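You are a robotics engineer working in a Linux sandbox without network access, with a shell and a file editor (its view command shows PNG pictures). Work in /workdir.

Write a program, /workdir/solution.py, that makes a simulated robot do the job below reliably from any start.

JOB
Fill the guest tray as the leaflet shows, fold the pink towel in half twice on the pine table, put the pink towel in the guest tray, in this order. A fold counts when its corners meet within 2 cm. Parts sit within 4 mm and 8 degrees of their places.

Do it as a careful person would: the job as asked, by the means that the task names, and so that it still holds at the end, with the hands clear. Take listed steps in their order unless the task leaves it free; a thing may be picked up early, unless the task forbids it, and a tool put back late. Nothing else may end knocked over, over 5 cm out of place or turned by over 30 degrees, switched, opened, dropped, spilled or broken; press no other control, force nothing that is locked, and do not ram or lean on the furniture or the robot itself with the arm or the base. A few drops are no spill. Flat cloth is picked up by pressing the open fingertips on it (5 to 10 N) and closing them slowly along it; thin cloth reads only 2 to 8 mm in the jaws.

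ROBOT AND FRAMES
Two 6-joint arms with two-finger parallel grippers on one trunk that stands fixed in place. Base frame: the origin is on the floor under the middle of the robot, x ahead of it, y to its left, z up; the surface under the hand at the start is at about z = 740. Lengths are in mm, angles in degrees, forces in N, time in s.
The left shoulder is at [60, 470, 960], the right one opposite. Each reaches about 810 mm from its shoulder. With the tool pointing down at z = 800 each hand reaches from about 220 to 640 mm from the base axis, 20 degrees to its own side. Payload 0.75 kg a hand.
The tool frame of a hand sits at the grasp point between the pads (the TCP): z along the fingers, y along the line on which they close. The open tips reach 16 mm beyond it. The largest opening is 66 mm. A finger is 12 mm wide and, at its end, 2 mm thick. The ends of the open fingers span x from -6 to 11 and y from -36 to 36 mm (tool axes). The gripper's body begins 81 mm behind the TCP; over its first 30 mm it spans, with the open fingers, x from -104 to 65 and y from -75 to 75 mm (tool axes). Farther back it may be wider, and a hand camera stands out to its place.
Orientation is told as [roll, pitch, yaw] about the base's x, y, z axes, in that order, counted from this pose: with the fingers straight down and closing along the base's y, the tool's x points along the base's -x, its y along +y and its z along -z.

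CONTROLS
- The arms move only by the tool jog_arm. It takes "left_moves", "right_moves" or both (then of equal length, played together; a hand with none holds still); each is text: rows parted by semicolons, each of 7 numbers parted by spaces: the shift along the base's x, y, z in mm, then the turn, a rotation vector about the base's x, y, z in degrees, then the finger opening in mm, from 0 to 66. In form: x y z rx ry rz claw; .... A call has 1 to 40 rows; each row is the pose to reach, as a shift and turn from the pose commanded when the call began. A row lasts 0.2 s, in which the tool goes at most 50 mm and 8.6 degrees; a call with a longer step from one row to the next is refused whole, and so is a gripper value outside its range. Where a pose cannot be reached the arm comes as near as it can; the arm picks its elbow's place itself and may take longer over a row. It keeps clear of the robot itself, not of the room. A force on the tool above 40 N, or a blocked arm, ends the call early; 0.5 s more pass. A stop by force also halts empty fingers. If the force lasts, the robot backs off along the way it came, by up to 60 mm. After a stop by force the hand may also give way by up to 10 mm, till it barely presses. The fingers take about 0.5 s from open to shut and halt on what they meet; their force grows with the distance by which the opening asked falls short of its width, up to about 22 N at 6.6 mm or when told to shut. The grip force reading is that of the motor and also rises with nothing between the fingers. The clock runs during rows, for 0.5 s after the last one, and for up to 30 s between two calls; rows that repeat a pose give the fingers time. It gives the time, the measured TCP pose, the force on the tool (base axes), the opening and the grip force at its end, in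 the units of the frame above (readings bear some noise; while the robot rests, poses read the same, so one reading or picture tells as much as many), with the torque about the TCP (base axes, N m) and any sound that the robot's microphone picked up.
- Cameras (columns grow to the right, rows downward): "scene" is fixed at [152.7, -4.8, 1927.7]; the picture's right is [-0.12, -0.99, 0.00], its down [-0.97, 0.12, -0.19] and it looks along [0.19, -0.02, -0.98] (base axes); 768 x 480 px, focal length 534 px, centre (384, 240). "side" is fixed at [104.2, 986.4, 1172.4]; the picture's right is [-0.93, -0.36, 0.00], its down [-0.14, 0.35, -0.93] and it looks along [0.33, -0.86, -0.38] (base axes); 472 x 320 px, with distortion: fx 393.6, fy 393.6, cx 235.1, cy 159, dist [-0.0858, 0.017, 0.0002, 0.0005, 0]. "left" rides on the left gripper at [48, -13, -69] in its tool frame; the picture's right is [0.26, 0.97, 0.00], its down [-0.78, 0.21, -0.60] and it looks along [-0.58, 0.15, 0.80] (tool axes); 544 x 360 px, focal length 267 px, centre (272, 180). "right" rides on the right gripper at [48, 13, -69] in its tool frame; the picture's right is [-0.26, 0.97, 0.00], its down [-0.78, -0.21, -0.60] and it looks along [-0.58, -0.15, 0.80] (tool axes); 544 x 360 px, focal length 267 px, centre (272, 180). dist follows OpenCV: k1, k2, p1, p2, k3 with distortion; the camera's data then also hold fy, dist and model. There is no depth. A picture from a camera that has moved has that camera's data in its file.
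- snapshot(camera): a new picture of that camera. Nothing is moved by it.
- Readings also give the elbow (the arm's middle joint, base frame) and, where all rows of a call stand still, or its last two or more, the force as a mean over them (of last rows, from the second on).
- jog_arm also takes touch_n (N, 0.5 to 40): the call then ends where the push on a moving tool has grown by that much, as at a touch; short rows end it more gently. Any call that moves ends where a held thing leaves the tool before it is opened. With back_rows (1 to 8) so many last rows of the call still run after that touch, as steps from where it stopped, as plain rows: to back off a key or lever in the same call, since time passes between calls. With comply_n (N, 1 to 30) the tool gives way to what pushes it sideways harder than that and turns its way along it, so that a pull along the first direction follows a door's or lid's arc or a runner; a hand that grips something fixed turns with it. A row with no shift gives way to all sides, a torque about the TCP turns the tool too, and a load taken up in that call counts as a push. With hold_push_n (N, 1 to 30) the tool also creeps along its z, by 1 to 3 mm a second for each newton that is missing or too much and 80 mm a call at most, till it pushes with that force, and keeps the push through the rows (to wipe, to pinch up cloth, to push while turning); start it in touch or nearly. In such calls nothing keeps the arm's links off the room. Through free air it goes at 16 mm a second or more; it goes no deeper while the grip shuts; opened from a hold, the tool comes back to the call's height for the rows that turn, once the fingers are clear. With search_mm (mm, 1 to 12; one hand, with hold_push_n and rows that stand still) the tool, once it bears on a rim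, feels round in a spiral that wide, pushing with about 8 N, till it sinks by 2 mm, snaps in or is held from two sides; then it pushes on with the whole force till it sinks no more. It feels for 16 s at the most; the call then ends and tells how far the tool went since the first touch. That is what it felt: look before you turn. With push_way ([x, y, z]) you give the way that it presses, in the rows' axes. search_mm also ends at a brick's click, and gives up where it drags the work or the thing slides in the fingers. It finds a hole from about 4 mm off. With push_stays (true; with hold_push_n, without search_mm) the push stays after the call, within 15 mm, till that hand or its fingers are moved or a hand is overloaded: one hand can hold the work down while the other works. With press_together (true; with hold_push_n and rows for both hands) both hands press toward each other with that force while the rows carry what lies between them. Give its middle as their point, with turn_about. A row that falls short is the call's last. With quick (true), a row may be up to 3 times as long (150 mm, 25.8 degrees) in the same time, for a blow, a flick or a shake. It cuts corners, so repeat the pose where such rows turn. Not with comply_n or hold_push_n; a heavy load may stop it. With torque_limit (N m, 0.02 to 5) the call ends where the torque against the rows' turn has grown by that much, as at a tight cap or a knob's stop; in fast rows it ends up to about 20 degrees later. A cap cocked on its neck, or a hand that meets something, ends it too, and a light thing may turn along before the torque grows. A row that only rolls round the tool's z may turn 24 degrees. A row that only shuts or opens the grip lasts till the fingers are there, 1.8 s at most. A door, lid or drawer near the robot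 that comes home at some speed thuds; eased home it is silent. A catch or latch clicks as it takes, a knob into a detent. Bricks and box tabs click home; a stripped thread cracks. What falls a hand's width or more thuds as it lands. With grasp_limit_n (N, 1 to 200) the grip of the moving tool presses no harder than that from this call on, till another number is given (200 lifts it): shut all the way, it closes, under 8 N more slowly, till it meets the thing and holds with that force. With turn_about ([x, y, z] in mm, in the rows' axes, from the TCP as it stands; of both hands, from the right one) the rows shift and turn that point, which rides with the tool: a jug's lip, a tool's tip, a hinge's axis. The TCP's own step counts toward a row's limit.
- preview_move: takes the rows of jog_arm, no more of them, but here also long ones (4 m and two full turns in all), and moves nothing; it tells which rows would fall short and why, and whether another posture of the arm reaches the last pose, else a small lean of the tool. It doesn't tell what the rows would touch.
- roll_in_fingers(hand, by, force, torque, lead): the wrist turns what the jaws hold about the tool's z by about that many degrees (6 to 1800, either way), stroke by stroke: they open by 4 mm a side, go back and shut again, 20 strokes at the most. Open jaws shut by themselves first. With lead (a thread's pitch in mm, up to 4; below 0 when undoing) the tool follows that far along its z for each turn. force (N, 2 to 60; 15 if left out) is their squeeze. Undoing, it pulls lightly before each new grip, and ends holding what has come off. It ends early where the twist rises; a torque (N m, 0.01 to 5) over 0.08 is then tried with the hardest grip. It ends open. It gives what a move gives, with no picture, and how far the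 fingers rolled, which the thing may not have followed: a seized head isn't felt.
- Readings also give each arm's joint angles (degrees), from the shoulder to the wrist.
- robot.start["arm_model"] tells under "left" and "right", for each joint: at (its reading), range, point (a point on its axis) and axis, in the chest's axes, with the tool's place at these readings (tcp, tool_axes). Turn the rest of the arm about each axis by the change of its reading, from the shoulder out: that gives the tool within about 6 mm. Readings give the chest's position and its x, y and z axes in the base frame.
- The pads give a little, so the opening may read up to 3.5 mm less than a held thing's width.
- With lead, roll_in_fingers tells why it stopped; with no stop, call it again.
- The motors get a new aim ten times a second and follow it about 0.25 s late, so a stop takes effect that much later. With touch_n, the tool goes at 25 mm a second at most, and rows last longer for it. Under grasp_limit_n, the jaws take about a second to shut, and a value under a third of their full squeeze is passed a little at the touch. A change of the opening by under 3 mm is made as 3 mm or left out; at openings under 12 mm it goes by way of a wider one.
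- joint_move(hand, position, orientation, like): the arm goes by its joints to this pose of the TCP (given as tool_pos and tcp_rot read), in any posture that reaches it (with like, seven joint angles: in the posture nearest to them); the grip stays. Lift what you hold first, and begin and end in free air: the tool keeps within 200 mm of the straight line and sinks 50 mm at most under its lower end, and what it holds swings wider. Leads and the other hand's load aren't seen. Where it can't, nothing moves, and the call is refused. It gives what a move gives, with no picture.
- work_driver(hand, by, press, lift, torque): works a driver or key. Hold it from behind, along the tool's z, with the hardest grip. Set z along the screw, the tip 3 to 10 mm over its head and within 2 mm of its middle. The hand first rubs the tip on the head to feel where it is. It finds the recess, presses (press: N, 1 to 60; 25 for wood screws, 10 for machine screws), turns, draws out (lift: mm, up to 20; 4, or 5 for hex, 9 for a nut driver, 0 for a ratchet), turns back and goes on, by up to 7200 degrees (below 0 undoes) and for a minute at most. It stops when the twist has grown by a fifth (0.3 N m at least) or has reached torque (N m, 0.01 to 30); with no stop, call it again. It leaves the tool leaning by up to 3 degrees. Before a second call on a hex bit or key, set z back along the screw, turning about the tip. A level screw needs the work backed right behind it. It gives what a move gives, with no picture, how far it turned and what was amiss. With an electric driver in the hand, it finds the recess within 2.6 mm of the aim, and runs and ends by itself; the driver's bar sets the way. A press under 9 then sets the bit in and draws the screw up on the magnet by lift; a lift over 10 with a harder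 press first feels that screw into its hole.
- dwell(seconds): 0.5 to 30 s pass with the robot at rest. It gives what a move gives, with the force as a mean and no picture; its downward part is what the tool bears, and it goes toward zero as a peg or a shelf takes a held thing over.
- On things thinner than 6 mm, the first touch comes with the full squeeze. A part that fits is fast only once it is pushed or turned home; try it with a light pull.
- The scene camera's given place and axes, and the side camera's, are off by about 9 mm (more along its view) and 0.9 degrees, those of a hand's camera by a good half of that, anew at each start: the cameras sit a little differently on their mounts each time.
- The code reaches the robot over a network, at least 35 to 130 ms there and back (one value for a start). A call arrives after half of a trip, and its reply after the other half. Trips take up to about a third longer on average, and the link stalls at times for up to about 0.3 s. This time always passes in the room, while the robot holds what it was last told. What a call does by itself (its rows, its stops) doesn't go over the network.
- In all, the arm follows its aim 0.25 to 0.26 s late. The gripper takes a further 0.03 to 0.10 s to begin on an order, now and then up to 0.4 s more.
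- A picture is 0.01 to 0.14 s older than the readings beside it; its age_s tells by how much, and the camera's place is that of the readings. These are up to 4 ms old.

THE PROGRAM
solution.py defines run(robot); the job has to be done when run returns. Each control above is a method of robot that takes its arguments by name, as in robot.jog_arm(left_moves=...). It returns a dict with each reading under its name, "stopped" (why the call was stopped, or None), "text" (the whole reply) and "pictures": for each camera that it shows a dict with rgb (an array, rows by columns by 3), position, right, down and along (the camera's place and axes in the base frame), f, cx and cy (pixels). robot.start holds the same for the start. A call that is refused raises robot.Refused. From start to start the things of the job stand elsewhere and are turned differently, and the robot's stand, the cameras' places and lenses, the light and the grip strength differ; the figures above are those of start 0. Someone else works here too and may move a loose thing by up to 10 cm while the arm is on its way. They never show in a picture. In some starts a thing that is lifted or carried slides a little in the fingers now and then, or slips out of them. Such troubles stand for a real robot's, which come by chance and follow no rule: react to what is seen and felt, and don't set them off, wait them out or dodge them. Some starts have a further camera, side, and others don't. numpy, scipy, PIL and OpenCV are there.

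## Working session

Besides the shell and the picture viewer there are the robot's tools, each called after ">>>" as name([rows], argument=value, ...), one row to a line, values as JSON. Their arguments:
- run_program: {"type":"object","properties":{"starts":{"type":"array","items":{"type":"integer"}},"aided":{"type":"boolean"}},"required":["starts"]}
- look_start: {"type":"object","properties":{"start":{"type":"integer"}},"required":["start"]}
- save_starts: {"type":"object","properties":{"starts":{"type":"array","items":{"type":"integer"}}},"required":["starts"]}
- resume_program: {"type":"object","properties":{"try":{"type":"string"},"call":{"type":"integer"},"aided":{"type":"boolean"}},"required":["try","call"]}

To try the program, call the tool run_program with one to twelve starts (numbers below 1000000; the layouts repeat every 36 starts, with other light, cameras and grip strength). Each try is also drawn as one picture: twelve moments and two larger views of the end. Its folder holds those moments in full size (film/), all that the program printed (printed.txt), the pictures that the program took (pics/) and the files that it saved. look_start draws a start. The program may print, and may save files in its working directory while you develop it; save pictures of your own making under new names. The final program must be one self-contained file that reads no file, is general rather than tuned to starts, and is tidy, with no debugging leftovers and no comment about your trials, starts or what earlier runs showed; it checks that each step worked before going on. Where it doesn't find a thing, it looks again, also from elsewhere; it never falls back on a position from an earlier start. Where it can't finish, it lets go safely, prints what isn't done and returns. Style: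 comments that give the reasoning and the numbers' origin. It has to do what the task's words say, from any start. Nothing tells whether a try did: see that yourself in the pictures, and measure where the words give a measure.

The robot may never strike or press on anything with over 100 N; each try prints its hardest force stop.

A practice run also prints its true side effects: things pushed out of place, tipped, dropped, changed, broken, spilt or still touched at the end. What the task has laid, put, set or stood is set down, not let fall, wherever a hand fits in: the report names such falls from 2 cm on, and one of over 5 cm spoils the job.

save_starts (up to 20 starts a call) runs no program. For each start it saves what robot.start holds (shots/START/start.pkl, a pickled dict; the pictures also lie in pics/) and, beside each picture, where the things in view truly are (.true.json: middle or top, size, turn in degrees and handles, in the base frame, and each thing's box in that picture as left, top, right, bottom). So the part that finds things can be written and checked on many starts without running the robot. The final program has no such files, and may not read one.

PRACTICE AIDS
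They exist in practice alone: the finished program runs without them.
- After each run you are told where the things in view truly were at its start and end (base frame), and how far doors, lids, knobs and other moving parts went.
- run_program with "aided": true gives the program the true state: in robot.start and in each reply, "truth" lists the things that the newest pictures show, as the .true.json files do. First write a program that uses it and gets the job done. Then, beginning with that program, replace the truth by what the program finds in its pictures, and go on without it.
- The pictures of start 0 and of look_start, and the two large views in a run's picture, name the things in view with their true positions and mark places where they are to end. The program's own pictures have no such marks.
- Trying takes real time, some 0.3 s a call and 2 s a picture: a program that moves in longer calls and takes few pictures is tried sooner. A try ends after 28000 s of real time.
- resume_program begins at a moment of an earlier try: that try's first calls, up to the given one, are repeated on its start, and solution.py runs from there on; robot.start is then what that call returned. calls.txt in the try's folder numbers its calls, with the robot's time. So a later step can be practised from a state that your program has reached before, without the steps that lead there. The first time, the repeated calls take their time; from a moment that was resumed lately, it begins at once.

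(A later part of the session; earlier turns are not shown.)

```bash
cd /workdir; cat src/60_cloth.py; cat dev/hooks.py dev/show.py dev/main2.py dev/main.py dev/build.sh; cat /tmp/ear2.py; cat /tmp/ear.py
```

```text
# --------------------------------------------------------------------------
# The towel in pictures
# --------------------------------------------------------------------------

LENGTH, WIDTH, LAYER = 432.0, 272.0, 6.0     # of the towel, measured lying flat
DIAGONAL = np.hypot(LENGTH, WIDTH)
AHEAD, LEFT = np.eye(3)[:2]


class Corner:
    """A corner of cloth that lies so thick, and the ways that its two edges run."""

    def __init__(self, place, edges, thickness):
        self.place, self.edges, self.thickness = place, np.array(edges), thickness

    @property
    def inward(self):
        return unit(self.edges.sum(0))

    def beside(self, edge, distance):
        """The point so far along one of its edges, and the way into the cloth there."""
        along, other = self.edges[edge], self.edges[1 - edge]
        return self.place + distance * along, unit(other - along * (along @ other))

    def edge_offsets(self, view, points, outward, reach):
        """How far outside each point the pink ends, and whether that is clear to see."""
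        line = np.arange(-reach - 6, reach + 6.1, 0.5)
        # An edge shows its foot to an eye outside it, and else its top.
        height = 1 if (view.pose()[0] - self.place) @ outward > 0 else self.thickness
        uv = view.project(points[:, None] + line[:, None] * outward + height * UP)
        pink = sample(view.likeness("pink"), uv)
        # The thin shadow along an edge is as dark as the robot, but not as wide.
        thin = 5 if view.hand else 2
        robot = grown(~grown(~grown(view.likeness("robot"), 1), thin), thin)
        bare = (1 - pink) * (sample(np.float32(robot), uv) < 0.5)
        pink, bare = (ndimage.uniform_filter1d(v * view.within(uv, 0), 10) for v in (pink, bare))
        fall = pink[:, :-10] * bare[:, 10:]
        weight = np.maximum(fall - 0.7 * fall.max(1, keepdims=True), 1e-9)
        return weight @ line[5:-5] / weight.sum(1), fall.max(1) > 0.4

    def fit(self, view, reach, lengths=(90, 90)):
        """Fit a line to so much of each edge, and move to where they cross. A curled
        tip is thus taken as if it lay flat. Returns how many edges were found."""
        lines, count = [], 0
        for edge, other, length in zip(self.edges, self.edges[::-1], lengths):
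            outward = unit(edge * (edge @ other) - other)
            along = np.arange(10, length + 1, 2.0)
            offsets, found = self.edge_offsets(view, self.place + along[:, None] * edge, outward, reach)
            terms, line = np.stack([np.ones(len(along)), along], 1), np.zeros(2)
            if found.sum() >= 8:
                line[0] = np.median(offsets[found])
                for noise in (6, 4, 2, 1.5, 1.5):
                    weights = found / (1 + ((offsets - terms @ line) / noise) ** 2)
                    # A short piece tells little of the slope, so that is drawn toward the old one.
                    line = np.linalg.solve(terms.T @ (weights[:, None] * terms) + np.diag([0, 400]), terms.T @ (weights * offsets))
                good = (found & (np.abs(offsets - terms @ line) < 2.5)).sum() >= max(8, 0.6 * found.sum())
                line, count = line * good, count + good
            lines.append((self.place + line[0] * outward, unit(edge + line[1] * outward)))
        (a, u), (b, v) = lines
        self.place, self.edges = a + u * np.cross(b - a, v)[2] / np.cross(u, v)[2], np.array([u, v])
        return count

    def layers(self, view):
        """The corners that show from above a stack: the top layer's first, then those of the outline."""
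        line = np.arange(-15, 55, 0.5)
        grid = self.place + line[:, None, None] * self.edges[0] + line[:, None] * self.edges[1]
        uv = view.project(grid + self.thickness * UP)
        shade, pink = sample(np.log(view.planes[1]), uv), sample(view.likeness("pink"), uv) > 0.5
        # The top layer ends at a step of shade, which is sharper than a shadow and twice as steep as the pile's grain.
        fine, coarse = (ndimage.gaussian_gradient_magnitude(shade, blur) for blur in (1.5, 5))
        patches = blobs(~grown(~pink | (fine - coarse > 0.011), 3))
        if not patches:
            raise Failed("a corner of the towel is not where it was")
        top, cloth = grown(max(patches, key=lambda patch: patch[-50:, -50:].sum()), 6), grown(blobs(~grown(~pink, 3))[0], 3)
        return np.array([at_height(view.hit(uv[mask][(grid[mask] @ ([share, 1 - share] @ self.edges)).argmin()],
                                            self.place[2] + height * self.thickness), self.place[2])
                         for mask, share, height in ((top, 0.5, 1), (cloth, 0.3, 0.6), (cloth, 0.5, 0.6), (cloth, 0.7, 0.6))])


def gap(points):
    """The greatest distance between any two."""
    return max(norm(a - b) for a, b in itertools.combinations(points, 2))


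class Shape:
    """The towel's outline in a picture of the scene camera, as points on the table."""

    def __init__(self, view):
        self.view = view
        pink = np.uint8(cv2.resize(view.likeness("pink"), None, fx=3, fy=3) > 0.5)
        pink = cv2.morphologyEx(pink, cv2.MORPH_OPEN, np.ones((7, 7)))
        outlines = [view.hit((contour[:, 0] - 1) / 3, TABLE_Z + LAYER / 2) * [1, 1, 0] + TABLE_Z * UP
                    for contour in cv2.findContours(pink, cv2.RETR_EXTERNAL, cv2.CHAIN_APPROX_NONE)[0]]
        areas = [cv2.contourArea(np.float32(points[:, :2])) * (150 < points[:, 0].mean() < 950) for points in outlines]
        if max(areas, default=0) < 4000:
            raise Failed("the towel is not to be seen")
        self.outline, self.area = outlines[np.argmax(areas)], max(areas)

    def tip(self, way):
        """The outline's farthest point in a direction, and the way into the cloth from there."""
        reach = self.outline @ way
        k = reach.argmax()
        points = np.roll(self.outline, -k, axis=0)
        beyond = np.nonzero(np.linalg.norm(points - points[0], axis=1) > 45)[0]
        chord = level(points[beyond[0]] - points[beyond[-1]])
        inward = np.cross(UP, chord)
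        inward *= -np.sign(inward @ way)
        near = np.vstack([points[:beyond[0]], points[beyond[-1]:]])
        depth = near @ inward
        return near[depth < depth.min() + 3].mean(0), inward

    def seam(self, start, way):
        """How plainly the edge of one layer on another runs on from here, about that way."""
        shade, plainest = np.log(self.view.planes[1]), 0.0
        for turn in range(-20, 21, 2):
            line = start + 1.5 * LAYER * UP + np.arange(16, 86, 2)[:, None, None] * (rot_z(turn) @ way)
            profile = np.median(sample(shade, self.view.project(line + np.arange(-12, 13)[:, None] * (rot_z(turn + 90) @ way))), axis=0)
            plainest = max(plainest, np.abs(profile[4:-4] - (profile[:-8] + profile[8:]) / 2).max())
        return plainest

    def uppermost(self, apexes):
        """Of two overlapping triangles, the upper one's edge runs on from the notch
        between their apexes. Returns the keys of those that may be on top."""
        ends = np.array(list(apexes.values()))
        i, j = sorted(np.linalg.norm(self.outline - end, axis=1).argmin() for end in ends)
        arc = self.outline[i:j + 1] if j - i < len(self.outline) / 2 else np.vstack([self.outline[j:], self.outline[:i]])
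        depths = np.abs(np.cross(arc - ends[0], unit(ends[1] - ends[0]))[:, 2])
        if not 100 < norm(ends[1] - ends[0]) < 300 or depths.max() < 10:
            return list(apexes)
        notch = arc[depths.argmax()]
        log('  seams',[round(1000*self.seam(notch, unit(notch - a))) for a in apexes.values()])
        return [max(apexes, key=lambda key: self.seam(notch, unit(notch - apexes[key])))]

    def has(self, corner, reach=30):
        """Fit a corner that is known to within `reach`, and tell whether the cloth fills it."""
        corner.fit(self.view, reach)
        fitted = corner.fit(self.view, 12) == 2 and abs(corner.edges[0] @ corner.edges[1]) < 0.4
        # Blur and curl round a corner off by up to 10 mm; a dog-ear takes more.
        corner.gap = np.linalg.norm(self.outline - corner.place, axis=1).min()
        return fitted and np.linalg.norm(self.outline - corner.place, axis=1).min() < 13

    def hides(self, corner):
        """Whether an arm is in the way of seeing this corner."""
        around = corner.place + np.array([15 * toward(angle) for angle in range(0, 360, 30)])
        return sample(self.view.likeness("robot"), self.view.project(around)).mean() > 0.25

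    def corners(self, thickness):
        """The corners of the rectangle round it, each fitted to its own edges: near right,
        far right, far left and near left. One that the cloth does not fill is None."""
        box = cv2.boxPoints(cv2.minAreaRect(np.float32(self.outline[:, :2])))
        box = np.array([at_height(p, TABLE_Z) for p in sorted(box, key=lambda p: heading(p - box.mean(0)))])
        corners = [Corner(box[k], [unit(box[j] - box[k]) for j in (k - 1, (k + 1) % 4)], thickness) for k in range(4)]
        return [corner if self.has(corner) else None for corner in corners]

# ---- dev hooks
import pickle, time, traceback, os
np.set_printoptions(linewidth=200,suppress=True,precision=1)
_log=open(os.environ.get('LOGFILE','log.txt'),'w')
def log(*a): print(*a,file=_log,flush=True)
def truth(r,name='pink towel'):
    for t in r.get('truth',[]):
        if t['name']==name and 'top' not in t: return t
class _Rec(list):
    f=None
    def append(s,e):
        if 'LOGFILE' not in os.environ:
            s.f=s.f or open('log.pkl','wb'); pickle.dump(e,s.f); s.f.flush()
        list.append(s,None)
REC=_Rec(); TRUTH={}; CALLS=[]
class Recorder:
    def __init__(s,robot): s.r=robot; s.start=robot.start; s.Refused=robot.Refused; CALLS.append(('start',{},robot.start))
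    def __getattr__(s,n):
        def f(**k):
            r=getattr(s.r,n)(**k); CALLS.append((n,k,{a:b for a,b in r.items() if a!='pictures'}))
            for t in r.get('truth') or []:
                if 'top' not in t: TRUTH[t['name']]=t
            if r.get('stopped'): log('STOP',r['stopped'])
            return r
        return f
def _rec_look(self,name):
    r=self.rig.robot.snapshot(camera=name); h=self.cameras[name].holder
    REC.append(dict(cam=name,pic=r['pictures'][name],q=h and h.q.copy(),width=h and h.width,truth=r.get('truth'),time=getattr(self.rig,'time',0)))
    log('LOOK',len(REC)-1,name,'t=%.1f'%getattr(self.rig,'time',0),'call',len(CALLS)-1)
    return self.take_in(name,r['pictures'][name])
World.look=_rec_look
def err(t):
    T=TRUTH.get(t.name)
    if T is None or t.local is None: return ''
    p,A=t.pose(); c=p+A[:,2]*t.solid[:,2].max()/2
    return 'err %s%s tilt %.1f/%s'%(c-T['centre'],' yaw %.1f'%wrap(t.yaw-T['yaw']-90,180) if 'soap' in t.name or 'tray' in t.name else '',np.degrees(np.arccos(min(1,A[2,2]))),T.get('tilt'))
_fit=World.fit; ONFIT=[]
def _log_fit(self,view,thing,*a,**k):
    self.last=None; ok=_fit(self,view,thing,*a,**k); L=self.last
    if L: log('   fit',thing.name,ok,'%d/%d/%d chi %.1f sd %.2f'%(L['good'].sum(),L['shown'].sum(),len(L['good']),L['chi'],L['misfit'][L['good']].std() if L['good'].any() else 9),err(thing) if ok else '')
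    for f in ONFIT: f(self,view,thing,ok,L)
    return ok
World.fit=_log_fit
def guarded(main):
    def run(robot):
        try: main(Recorder(robot))
        except Failed as e: print('FAILED',e); log('FAILED',e)
        except SystemError: pass
        except Exception as e: log(traceback.format_exc()); print('CRASH',repr(e)[:200])
        finally:
            if 'LOGFILE' not in os.environ: pickle.dump(CALLS,open('calls.pkl','wb'))
    return run
# checkpoints for resume_program
class _P(pickle.Pickler):
    def persistent_id(s,o):
        if isinstance(o,Recorder): return ('robot','')
        if isinstance(o,type) and globals().get(o.__name__) is o and o.__module__==Table.__module__: return ('class',o.__name__)
class _U(pickle.Unpickler):
    def persistent_load(s,p): return s.robot if p[0]=='robot' else globals()[p[1]]
BASE=[0]
def checkpoint(name,obj):
    n=BASE[0]+len(CALLS)-1; log('CHECKPOINT',name,'call',n,'t',obj.rig.time)
    if 'LOGFILE' not in os.environ:
        with open('ck_%s.pkl'%name,'wb') as f: _P(f).dump((n,obj))
def restore(robot,path):
    u=_U(open(path,'rb')); u.robot=robot; n,obj=u.load(); BASE[0]=n; return obj
def film(T,*cams):
    for c in cams:
        if c=='side' and not getattr(T,'side',True): continue
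        try: r=T.rig.robot.snapshot(camera=c)
        except T.rig.robot.Refused: T.side=False; continue
        h=T.world.cameras[c].holder if c!='side' else None
        REC.append(dict(cam=c,pic=r['pictures'][c],q=h and h.q.copy(),width=h and h.width,truth=r.get('truth'),time=T.rig.time))
    t=TRUTH.get('pink towel'); L,R=T.rig.hands
    log('FILM',len(REC)-1,'t%.0f'%T.rig.time,t and (np.int32(t['own_corners']).tolist(),t['lies_open']),'L',L.place.round(),L.width,'R',R.place.round(),R.width)
    return t and np.array(t['own_corners'])
def corners_(): return np.array(TRUTH['pink towel']['own_corners']) if 'pink towel' in TRUTH else None
def cerr(corner):
    c=corners_()
    if c is None: return ''
    d=corner.place-c; d=d[np.linalg.norm(d[:,:2],axis=1)<35]
    return 'err %s'%np.int32(d.round()).tolist()
def show(T,n):
    if 'pink towel' in TRUTH and not n.startswith(('STEP','strung','tri')): film(T,'scene')
    c=corners_(); t=''
    if c is not None:
        D=np.linalg.norm((c[:,None]-c)[...,:2],axis=2); o=np.argsort(c[:,2]+1e3*(c[:,1]>c[:,1].min()+120)); c=c[o]
        t='open %.2f '%TRUTH['pink towel']['lies_open']
        if D.max()<70: t+='stack %s %s max %.0f'%(np.int32(c[0]).tolist(),np.int32(c[1:]-c[0]).tolist(),D.max())
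        elif np.sort(D,1)[:,1].max()<60: t+='pairs %s %s'%(np.int32(c[1]-c[0]).tolist(),np.int32(c[3]-c[2]).tolist())
        else: t+=str(np.int32(c).tolist())
    log(n,'t%.0f'%T.rig.time,t,[h.width for h in T.rig.hands])
i_=lambda v:np.int32(np.round(v)).tolist()
ORDER=[]
def stack(fresh=False):
    c=corners_()
    if c is None: return ''
    if fresh or not ORDER: ORDER[:]=np.argsort(c[:,2])
    c=c[ORDER]; return '%s %s max %.0f'%(i_(c[0]-[0,0,740]),i_(c[1:]-c[0]),np.linalg.norm((c[:,None]-c)[...,:2],axis=2).max())
def spread_(): c=corners_(); return np.linalg.norm((c[:,None]-c)[...,:2],axis=2).max()
def rim(edge,inward):
    c=corners_()
    return 99 if c is None else (c[c[:,2].argmin()]-edge)@inward-3
def stage(F,name,cam='scene'):
    if corners_() is not None: film(F.table,cam)
    log('  '+name,F.rig.right.width,'SHORT'*F.rig.short,stack())
def missed(): return corners_() is not None and corners_()[:,2].min()<762
def endlook(F,p,inward):
    if corners_() is None: return
    T=F.table; H=F.rig.right
    T.travel({H:(*T.look_pose(H,p+15*(inward+np.cross(inward,UP)),tool_axes(heading(inward)-35,10),170),OPEN)},20); stage(F,'end','right')
def seen(F,pts):
    c=corners_(); pts=np.array(pts); t=''
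    if c is not None:
        c=c[np.linalg.norm((c-pts[0])[:,:2],axis=1)<80]; c=c[np.argsort(c[:,2])]
        t='true %.0f %s'%(gap(c[:,:2]) if len(c)>1 else 99,str(i_((c-pts[0])[:,:2])).replace(' ',''))
    log('  SEEN%d %.0f %s'%(F.folds,gap(pts),str(i_((pts[1:]-pts[0])[:,:2])).replace(' ','')),t)
LIMIT=1200; MEET=31.0
RNG=np.random.default_rng(int(os.getcwd().split('start')[-1])+1000*int(os.getcwd().split('/')[-1][:3])) if 'start' in os.getcwd() else None
FACTORS=dict(ry=(-7,-3),in2=(27,32),landr=(27,30))
_step=Folder.step; _first=Folder.first_fold
def first(F,held):
    V.update({k:o[RNG.integers(2)] for k,o in FACTORS.items()}); log('TRIAL',{k:V[k] for k in FACTORS}); _first(F,held)
Folder.first_fold=first
_take=Folder.take_packet
def take(F): stack(True); log('  before',stack()); _take(F)
Folder.take_packet=take
def _lim(self,shape):
    if self.rig.time>LIMIT and (self.mishaps>2 or self.folds==0 and shape.area<0.7*LENGTH*WIDTH): raise RuntimeError('time')
    if _step(self,shape):
        show(self.table,'DONE')
        if self.rig.time>LIMIT: return True
        raise Spoilt('again')
Folder.step=_lim
@guarded
def run(robot):
    T=Table(robot); T.side='side' in robot.start['pictures']
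    T.survey(); F=Filler(T); F.fill(); checkpoint('filled',T); log('FILLED',T.rig.time)
    Folder(T).work(); F.fill(); print('done',T.rig.time)
LIMIT=1250
_step=Folder.step
def _lim(self,shape):
    if self.rig.time>LIMIT and self.folds==0 and shape.area<0.7*LENGTH*WIDTH: raise RuntimeError('time')
    return _step(self,shape)
Folder.step=_lim
@guarded
def run(robot):
    T=Table(robot); T.side='side' in robot.start['pictures']
    T.survey(); F=Filler(T); F.fill(); checkpoint('filled',T); log('FILLED',T.rig.time)
    Folder(T).work(); show(T,'DONE'); F.fill(); print('done',T.rig.time)
#!/bin/bash
# build.sh [dev files appended after hooks]
cd /workdir; if [ $# -gt 0 ]; then cat src/*.py dev/hooks.py dev/show.py "$@" > solution.py; else cat src/*.py > solution.py; fi; python3 -m py_compile solution.py
import pickle,numpy as np,cv2,sys
from scipy import ndimage
rows=pickle.load(open('/tmp/ears.pkl','rb')); ims=[]; k=int(sys.argv[1]); blur=float(sys.argv[2]); th=float(sys.argv[3])
for b,s,st,out in rows:
    if b=='084' and len(ims)>=60: break
    shade,pink,robot=out[k]
    inner=ndimage.distance_transform_edt(np.pad(ndimage.binary_fill_holes(ndimage.binary_closing(pink,iterations=2)),1))[1:-1,1:-1]>(24 if k==0 else 12)
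    fine,coarse=(ndimage.gaussian_gradient_magnitude(shade,x) for x in (blur,3.3*blur))
    e=(fine-coarse>th)&inner
    im=np.uint8(np.clip((shade-np.median(shade[pink]))*250+150,0,255)); im=np.dstack([im]*3); im[~inner]//=2; im[e]=(0,0,255)
    ims.append(cv2.putText(cv2.resize(im,(168,168),interpolation=cv2.INTER_AREA),'%s S%s %d'%(s,st,e.sum()),(2,164),0,.45,(0,255,255),1))
ims+=[ims[0]*0]*(-len(ims)%10)
cv2.imwrite('/workdir/view/a.png',np.vstack([np.hstack(ims[k:k+10]) for k in range(0,len(ims),10)]))
exec(open('/workdir/dev/off.py').read())
ims=[];rows=[]
for b in ('087','084'):
  for d in sorted(glob.glob('runs/%s_start*'%b)):
    R=None; cks=sorted(glob.glob(d+'/ck_fold2*'))
    if not cks: continue
    F=ck(cks[0])
    for B in [*F.world.things.values(),*F.world.cameras.values(),*F.world.fingers.values()]:
        if 'pieces' in B.__dict__: B.shape=B.__dict__.pop('pieces')
    for l in open(d+'/log.txt'):
        if l.startswith('LOOK'):
            n=int(l.split()[1])
            if 'scene' in l: sc=n
        if re.match(r'  SEEN[23]',l):
            R=R or load(os.path.basename(d))
            sh=Shape(view_of(F,R[sc])); v=view_of(F,R[n]); rows.append((d.split('start')[1],l[6],sh.outline,sh.view.project,v,sh.view))
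            out=[]
            lo,hi=sh.outline.min(0),sh.outline.max(0)
            for view in (sh.view,v):
                grid=np.stack(np.meshgrid(np.arange(lo[0],lo[0]+240,1.),np.arange(lo[1],lo[1]+240,1.),[TABLE_Z+24+5*(l[6]=='3')],indexing='ij'),-1)[:,:,0]
                uv=view.project(grid)
                shade=sample(np.log(view.planes[1]),uv); pink=(sample(view.likeness('pink'),uv)>.5)&view.within(uv)
                out.append((shade,pink,sample(view.likeness('robot'),uv)>.5))
            rows[-1]=(b,d.split('start')[1],l[6],out)
pickle.dump(rows,open('/tmp/ears.pkl','wb')); print(len(rows))
```

```bash
cd /workdir; sed -n 330,350p src/70_towel.py; cat src/10_motion.py
```

```text
                if ok and (np.abs(np.linalg.norm(edges, axis=1) - [LENGTH - 45, WIDTH - 50]) < [60, 100]).all():
                    return apex, hand
        raise Failed("the towel has not opened")

    def partner(self, hand):
        return self.rig.right if hand is self.rig.left else self.rig.left

    def spread(self, shape):
        """Get a long edge into the hands, and lay the towel out by it."""
        apex, taker = self.lay_triangles(self.take_diagonal(shape))
        keeper = self.partner(taker)
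        edge, inward = apex.beside(0, BESIDE + 2)
        end = Stance(self.home + [200, LENGTH / 2 + taker.side * (LENGTH / 2 - 21), 0], level([-1, -taker.side, 0]), (6, 12, 0), -1, height=25)
        taking, laying = self.plan(taker, Stance(edge + 10 * inward, inward, (4, 8, 12), opening=56), end)
        self.haul({taker: [over(tips(taker), taker.axes, 12)]})
        self.release({taker: taker.side * LEFT})
        self.pinch({taker: (edge, inward, taking)}, TIP_DEPTH, 56)
        self.lay_out({taker: laying, keeper: keeper.axes}, LENGTH - 60, (510, 70), (520, 25))
        self.release({taker: -end.inward, keeper: keeper.side * LEFT})

    # ---- folding
import contextlib
import itertools

import cv2
import numpy as np
from scipy import ndimage
from scipy.spatial.transform import Rotation

TABLE_Z = 740.0
UP = np.array([0.0, 0.0, 1.0])


class Failed(Exception):
    """A step that did not work out; the message says which."""


# --------------------------------------------------------------------------
# Geometry and kinematics
# --------------------------------------------------------------------------

DOWN = np.diag([-1.0, 1.0, -1.0])    # tool axes at roll = pitch = yaw = 0
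# Link sizes, read off robot.start["arm_model"].
UPPER_ARM = np.array([60.0, 0.0, 300.0])
FOREARM = 300.0
WRIST_TO_TCP = 199.7
TIP = 16.0                           # the fingertips reach this far past the TCP
OPEN = 66.0


def unit(v):
    v = np.asarray(v, float)
    return v / (np.linalg.norm(v, axis=-1, keepdims=True) + 1e-12)


def norm(v):
    return float(np.linalg.norm(v))


def wrap(angle, period=360.0):
    return (angle + period / 2) % period - period / 2


def heading(v):
    return float(np.degrees(np.arctan2(v[1], v[0])))


def toward(angle):
    a = np.radians(angle)
    return np.array([np.cos(a), np.sin(a), 0.0])


def level(v):
    return unit(np.asarray(v) * [1, 1, 0])


def at_height(p, z):
    return np.array([p[0], p[1], z], float)


def rot_z(angle):
    c, s = np.cos(np.radians(angle)), np.sin(np.radians(angle))
    return np.array([[c, -s, 0], [s, c, 0], [0, 0, 1]])


def rot_y(angle):
    c, s = np.cos(np.radians(angle)), np.sin(np.radians(angle))
    return np.array([[c, 0, s], [0, 1, 0], [-s, 0, c]])


def rot_vec(v):
    return cv2.Rodrigues(np.radians(np.asarray(v, float)))[0]


def turn_between(a, b):
    """Rotation vector in degrees, base axes, that takes axes a to axes b."""
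    return Rotation.from_matrix(b @ a.T).as_rotvec(degrees=True)


def tool_axes(yaw, tilt=0.0, spin=0.0):
    """Fingers lean by tilt toward the heading yaw. Without spin they close
    level, across that heading, and the hand's camera looks along it."""
    return rot_z(yaw) @ rot_y(-tilt) @ rot_z(spin) @ DOWN


class Hand:
    """One arm: its kinematics, what has been learnt about its errors, and
    its latest readings."""

    def __init__(self, name, start):
        self.name = name
        self.side = 1 if name == "left" else -1
        self.shoulder = (np.array(start["arm_model"][name]["point"][1])
                         + start["chest position"])
        self.zero = np.zeros(6)          # true joint angles minus read ones
        self.shift = np.zeros(3)         # the shoulder's true place minus the told one
        self.lag_bias = np.zeros((2, 6))
        self.forward = np.ones(6, int)   # the way that each joint last went
        self.extra = np.zeros(6)         # the lag that lag_band did not foresee, last time in free air
        self.opening = OPEN              # as commanded
        self.read(start)
        self.command = self.q            # the joint angles of the commanded pose
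        self.in_step = False             # whether that is known exactly

    def read(self, reply):
        axes = Rotation.from_euler("xyz", reply[self.name + "_tcp_rot"], degrees=True).as_matrix() @ DOWN
        rough = np.delete(reply[self.name + "_joint angles"], 2)
        # The tool's pose is told more finely than the joints, except with the arm straight.
        fine = self.joints(reply[self.name + "_tool_pos"] + self.shift, axes, rough)
        self.q = fine if fine is not None and np.abs(fine - rough).max() < 1 else rough
        self.width = reply[self.name + "_width"]
        self.force = np.array(reply[self.name + "_contact_force"])

    def chain(self, q):
        """Elbow, wrist, TCP and tool axes at the joint angles q."""
        axes = rot_z(-self.side * q[0]) @ rot_y(q[1])
        elbow = self.shoulder + axes @ UPPER_ARM
        axes = axes @ rot_y(q[2])
        wrist = elbow + FOREARM * axes[:, 2]
        axes = axes @ rot_z(-self.side * q[3]) @ rot_y(q[4]) @ rot_z(-self.side * q[5])
        return elbow, wrist, wrist + WRIST_TO_TCP * axes[:, 2], axes

    def tool(self, q):
        return self.chain(q)[2:]

    def joints(self, p, axes, like=None):
        """Joint angles for a tool pose, elbow up, or None beyond the reach."""
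        w = np.asarray(p) - WRIST_TO_TCP * axes[:, 2] - self.shoulder
        d, upper = norm(w), norm(UPPER_ARM)
        if not 60 < d < upper + FOREARM:
            return None
        aim = np.degrees(np.arctan2(norm(w[:2]), w[2]))
        lift = aim - np.degrees(np.arccos((upper ** 2 + d * d - FOREARM ** 2) / (2 * upper * d))
                                + np.arctan2(UPPER_ARM[0], UPPER_ARM[2]))
        fore = aim + np.degrees(np.arccos((FOREARM ** 2 + d * d - upper ** 2) / (2 * FOREARM * d)))
        m = (rot_z(heading(w)) @ rot_y(fore)).T @ axes
        roll, pitch = heading(m[:, 2]), np.degrees(np.arccos(np.clip(m[2, 2], -1, 1)))
        spin = heading(((rot_z(roll) @ rot_y(pitch)).T @ m)[:, 0])
        s = -self.side
        q = np.array([s * heading(w), lift, fore - lift, s * roll, pitch, s * spin])
        if like is not None and abs(wrap(q[3] - like[3])) > 90:
            q[3:] = wrap(q[3] + 180), -q[4], wrap(q[5] + 180)    # the mirrored wrist
        return q

    def can_reach(self, p, axes):
        """Within the joint ranges of arm_model by a margin, and off the
        straight elbow and straight wrist, where small moves need large turns."""
        q = self.joints(p, axes)
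        if q is None:
            return False
        q = q - self.zero
        return bool(-45 < q[1] < 66 and 42 < q[2] < 160 and abs(q[3]) < 100
                    and 10 < q[4] < 120 and abs(q[5]) < 168)

    def can_pass(self, p, axes):
        """Whether rows may lead through this pose. Near a straight wrist the arm would flip over."""
        q = self.joints(p, axes)
        return q is None or bool(q[2] < 165 and abs(q[3]) < 110 and q[4] > 9)

    def leaned(self, p, axes):
        """These tool axes, leant away from the shoulder no more than it takes
        to bring p within reach. The wrist then comes up to 200 mm nearer."""
        outward = unit(np.asarray(p) - self.shoulder)
        pivot = unit(np.cross(axes[:, 2], outward))
        for angle in np.arange(0, np.degrees(np.arccos(np.clip(axes[:, 2] @ outward, -1, 1))) + 1):
            leant = rot_vec(angle * pivot) @ axes
            q = self.joints(p, leant)
            if q is not None and q[1] - self.zero[1] < 67.5 and q[2] > 39:
                return leant
        raise Failed("the %s hand cannot reach %s" % (self.name, np.round(p)))

    def pose(self):
        """Where the TCP truly is, and the tool's axes."""
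        return self.tool(self.q + self.zero)

    @property
    def place(self):
        return self.pose()[0]

    @property
    def axes(self):
        return self.pose()[1]

    def bearing(self, p):
        return heading(np.asarray(p)[:2] - self.shoulder[:2])

    def between(self, a, b, t):
        """A fraction t of the way from pose a to pose b. The tool turns the
        way round that keeps the wrist off its stop, which lies straight back."""
        first, last = (wrap(heading(axes[:, 1]) - 90 - self.bearing(p)) + self.bearing(p) for p, axes in (a[:2], b[:2]))
        rest = turn_between(rot_z(last - first) @ a[1], b[1])
        return a[0] + t * (b[0] - a[0]), rot_vec(t * rest) @ rot_z(t * (last - first)) @ a[1]

    def lag_band(self, q):
        """Command minus angle at which each joint slides backward (row 0) and
        forward (row 1). Measured by stepping the joints to and fro; the
        shoulder's share grows with the lever of the arm's weight."""
        elbow, wrist = self.chain(q)[:2]
        lever = norm((elbow - self.shoulder)[:2]) + norm((wrist - self.shoulder)[:2])
        return self.lag_bias + [[-0.17, -0.5 - 0.0033 * lever, -0.6, -0.17, -0.33, -0.12],
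                                [0.17, 0.3 - 0.00103 * lever, 0.18, 0.17, 0.02, 0.2]]


def blend(a, b, t):
    """The pose a fraction t of the straight way from pose a to pose b."""
    return a[0] + t * (np.asarray(b[0]) - a[0]), rot_vec(t * turn_between(a[1], b[1])) @ a[1]


def rows_needed(a, b, step, turn=7.0):
    return max(1, int(np.ceil(max(norm(np.asarray(b[0]) - a[0]) / step, norm(turn_between(a[1], b[1])) / turn))))


class Rig:
    """Moves the hands through true poses and takes pictures."""

    def __init__(self, robot):
        self.robot = robot
        self.left, self.right = Hand("left", robot.start), Hand("right", robot.start)
        self.hands = (self.left, self.right)
        self.stopped, self.short = None, False

    def order(self, control, **arguments):
        try:
            reply = control(**arguments)
        except self.robot.Refused as refusal:
            raise Failed(str(refusal)) from None
        for hand in self.hands:
            hand.read(reply)
        self.stopped = reply["stopped"]
        self.short = "hand out of reach" in reply["text"]    # which ends the call for both hands
        self.time = reply["time"]

    def jump(self, hand, p, axes):
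        """Go by the joints to a pose in free air. Unlike the rows, this order
        is absolute, so afterwards the commanded pose is known exactly."""
        command = hand.joints(p, hand.leaned(p, axes)) - hand.zero
        p, axes = hand.tool(command)
        angles = Rotation.from_matrix(axes @ DOWN).as_euler("xyz", degrees=True)
        self.order(self.robot.joint_move, hand=hand.name, position=(p - hand.shift).tolist(),
                   orientation=angles.tolist(), like=np.insert(command, 2, 0).tolist())
        hand.command, hand.in_step, hand.extra = command, not self.stopped, np.zeros(6)

    def play(self, paths, free=True, **options):
        """Run each hand through its list of poses, one pose a row; a third
        entry in a pose sets the opening. Every joint is commanded ahead of
        its aim by the lag at which it begins to slide, since the dead band
        would otherwise cost up to 25 mm at the tool. `free` says that nothing
        is touched, so that the lag at the end can be learnt from."""
        commands, ends, each = {}, {}, np.arange(6)
        for hand, path in paths.items():
            q, last = hand.q, hand.place
            commands[hand] = [(*hand.tool(hand.command), hand.opening)]
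            for pose in path:
                aim = hand.joints(pose[0], hand.leaned(pose[0], pose[1]), q + hand.zero) - hand.zero
                # Turning back costs more in accuracy than a quarter of a degree is worth.
                goes = np.abs(aim - q) > np.where((aim > q) == hand.forward, 0.1, 0.25)
                hand.forward, q = np.where(goes, aim > q, hand.forward), np.where(goes, aim, q)
                hand.extra, last = hand.extra * np.exp(-norm(pose[0] - last) / 200), pose[0]
                command = aim + hand.lag_band(aim)[hand.forward, each] + hand.extra
                commands[hand].append((*hand.tool(command), pose[2] if len(pose) > 2 else commands[hand][-1][2]))
            ends[hand] = (command, np.abs(aim - hand.q) > 1)
        self.send(commands, options)
        for hand, (command, moved) in ends.items():
            hand.command = command
            if self.stopped:
                # The command was cut short and has been set to where the tool is.
                hand.command, hand.in_step = hand.q, False
            elif self.short or options.get("hold_push_n"):
                # The robot has changed the command, to keep clear of itself or to keep up the push.
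                hand.command, hand.in_step = hand.q + hand.lag_band(hand.q)[hand.forward, each], False
            elif free:
                unforeseen = command - hand.q - hand.lag_band(hand.q)[hand.forward, each]
                if hand.in_step:
                    learnt = 0.2 * moved * np.clip(unforeseen, -0.6, 0.6)
                    hand.lag_bias[hand.forward, each] += learnt
                else:    # most likely the command was not what it was taken for
                    learnt = 0.7 * moved * unforeseen
                    hand.command = command - learnt
                hand.extra = np.clip(unforeseen - learnt, -1.5, 1.5)

    def send(self, commands, options):
        """Send lists of commanded poses, each beginning with the present one."""
        fine = {hand: poses[:1] for hand, poses in commands.items()}
        stretch = 3 if options.get("quick") else 1
        for k in range(1, len(next(iter(commands.values())))):
            # A row may go 50 mm and 8.6 degrees at most.
            n = max(rows_needed(c[k - 1], c[k], 49 * stretch, 8.4 * stretch) for c in commands.values())
            for hand, c in commands.items():
                fine[hand] += [(*blend(c[k - 1], c[k], i / n), c[k][2]) for i in range(1, n + 1)]
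        for first in range(0, len(next(iter(fine.values()))) - 1, 40):
            rows = {}
            for hand, poses in fine.items():
                p0, axes0, _ = poses[first]
                part = poses[first + 1:first + 41]
                rows[hand.name + "_moves"] = "; ".join(
                    " ".join("%.3f" % v for v in (*(p - p0), *turn_between(axes0, axes), opening))
                    for p, axes, opening in part)
                hand.opening = part[-1][2]
            self.order(self.robot.jog_arm, **rows, **options)
            if self.stopped:
                return

    def move(self, goals, step=35.0, free=True, **options):
        """Move in straight lines through each hand's list of poses, the hands
        in step, by about `step` mm a row, easing into the last pose."""
        paths = {hand: [] for hand in goals}
        last = {hand: hand.pose() for hand in goals}
        legs = len(next(iter(goals.values())))
        for k in range(legs):
            n = max(rows_needed(last[hand], poses[k], step) for hand, poses in goals.items())
            parts = np.arange(1, n + 1) / n
            if k == legs - 1 and max(norm(poses[k][0] - last[hand][0]) for hand, poses in goals.items()) > 12 * n:
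                parts = np.insert(parts, n - 1, 1 - 0.3 / n)
            for hand, poses in goals.items():
                paths[hand] += [blend(last[hand], poses[k], t) + tuple(poses[k][2:]) for t in parts]
                last[hand] = poses[k]
        self.play(paths, free, **options)

    def expect(self, goals):
        """Make sure that the last move ran to its end and got there."""
        if self.stopped:
            raise Failed(self.stopped)
        for hand, pose in goals.items():
            if norm(hand.place - pose[0]) > 25:
                raise Failed("the %s hand fell short of its aim" % hand.name)

    def approach(self, hand, pose):
        """Come down onto a pose from 16 mm above and a little aside, so that
        the shoulder's joints and the elbow all arrive in a definite direction."""
        wrist = pose[0] - WRIST_TO_TCP * pose[1][:, 2] - hand.shoulder
        aside = rot_z(heading(wrist)) @ [4.5 if wrist[2] > 0 else -4.5, 4, 0]
        self.play({hand: [(pose[0] + height * UP + share * aside, pose[1])
                          for height, share in ((14, 1), (16, 1), (9, 0.5), (3, 0), (0, 0))]})

    def settle(self, hand, pose, within=1.0, tries=3):
        """Approach a pose again until the hand is no further off than `within`,
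        or twice that in height; returns how far off it is. A joint that turns back
        for a small step misses by up to 5 mm, but the same approach repeats to 0.7 mm."""
        for left in range(tries, -1, -1):
            off = norm((hand.place - pose[0]) * [1, 1, 0.5])
            if off <= within or not left:
                return off
            self.approach(hand, pose)

    def grip(self, openings, rows=1, relax=False, **options):
        """Change the openings evenly over some rows. The arms keep their push or,
        to relax, give it up. The gripper leaves out steps of under 3 mm."""
        commands, ends = {}, {}
        for hand, opening in openings.items():
            ends[hand] = hand.q + hand.lag_band(hand.q).mean(0) if relax else hand.command
            first = np.clip(hand.width if opening > hand.opening else hand.opening, 0, OPEN)
            commands[hand] = [(*hand.tool(hand.command), hand.opening)] + [(*hand.tool(ends[hand]), hand.opening)] * relax
            commands[hand] += [(*hand.tool(ends[hand]), w) for w in np.linspace(first, opening, rows + 1)[1:]]
        self.send(commands, options)
        for hand, command in ends.items():
            hand.command, hand.in_step = (hand.q, False) if self.stopped else (command, hand.in_step)
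```

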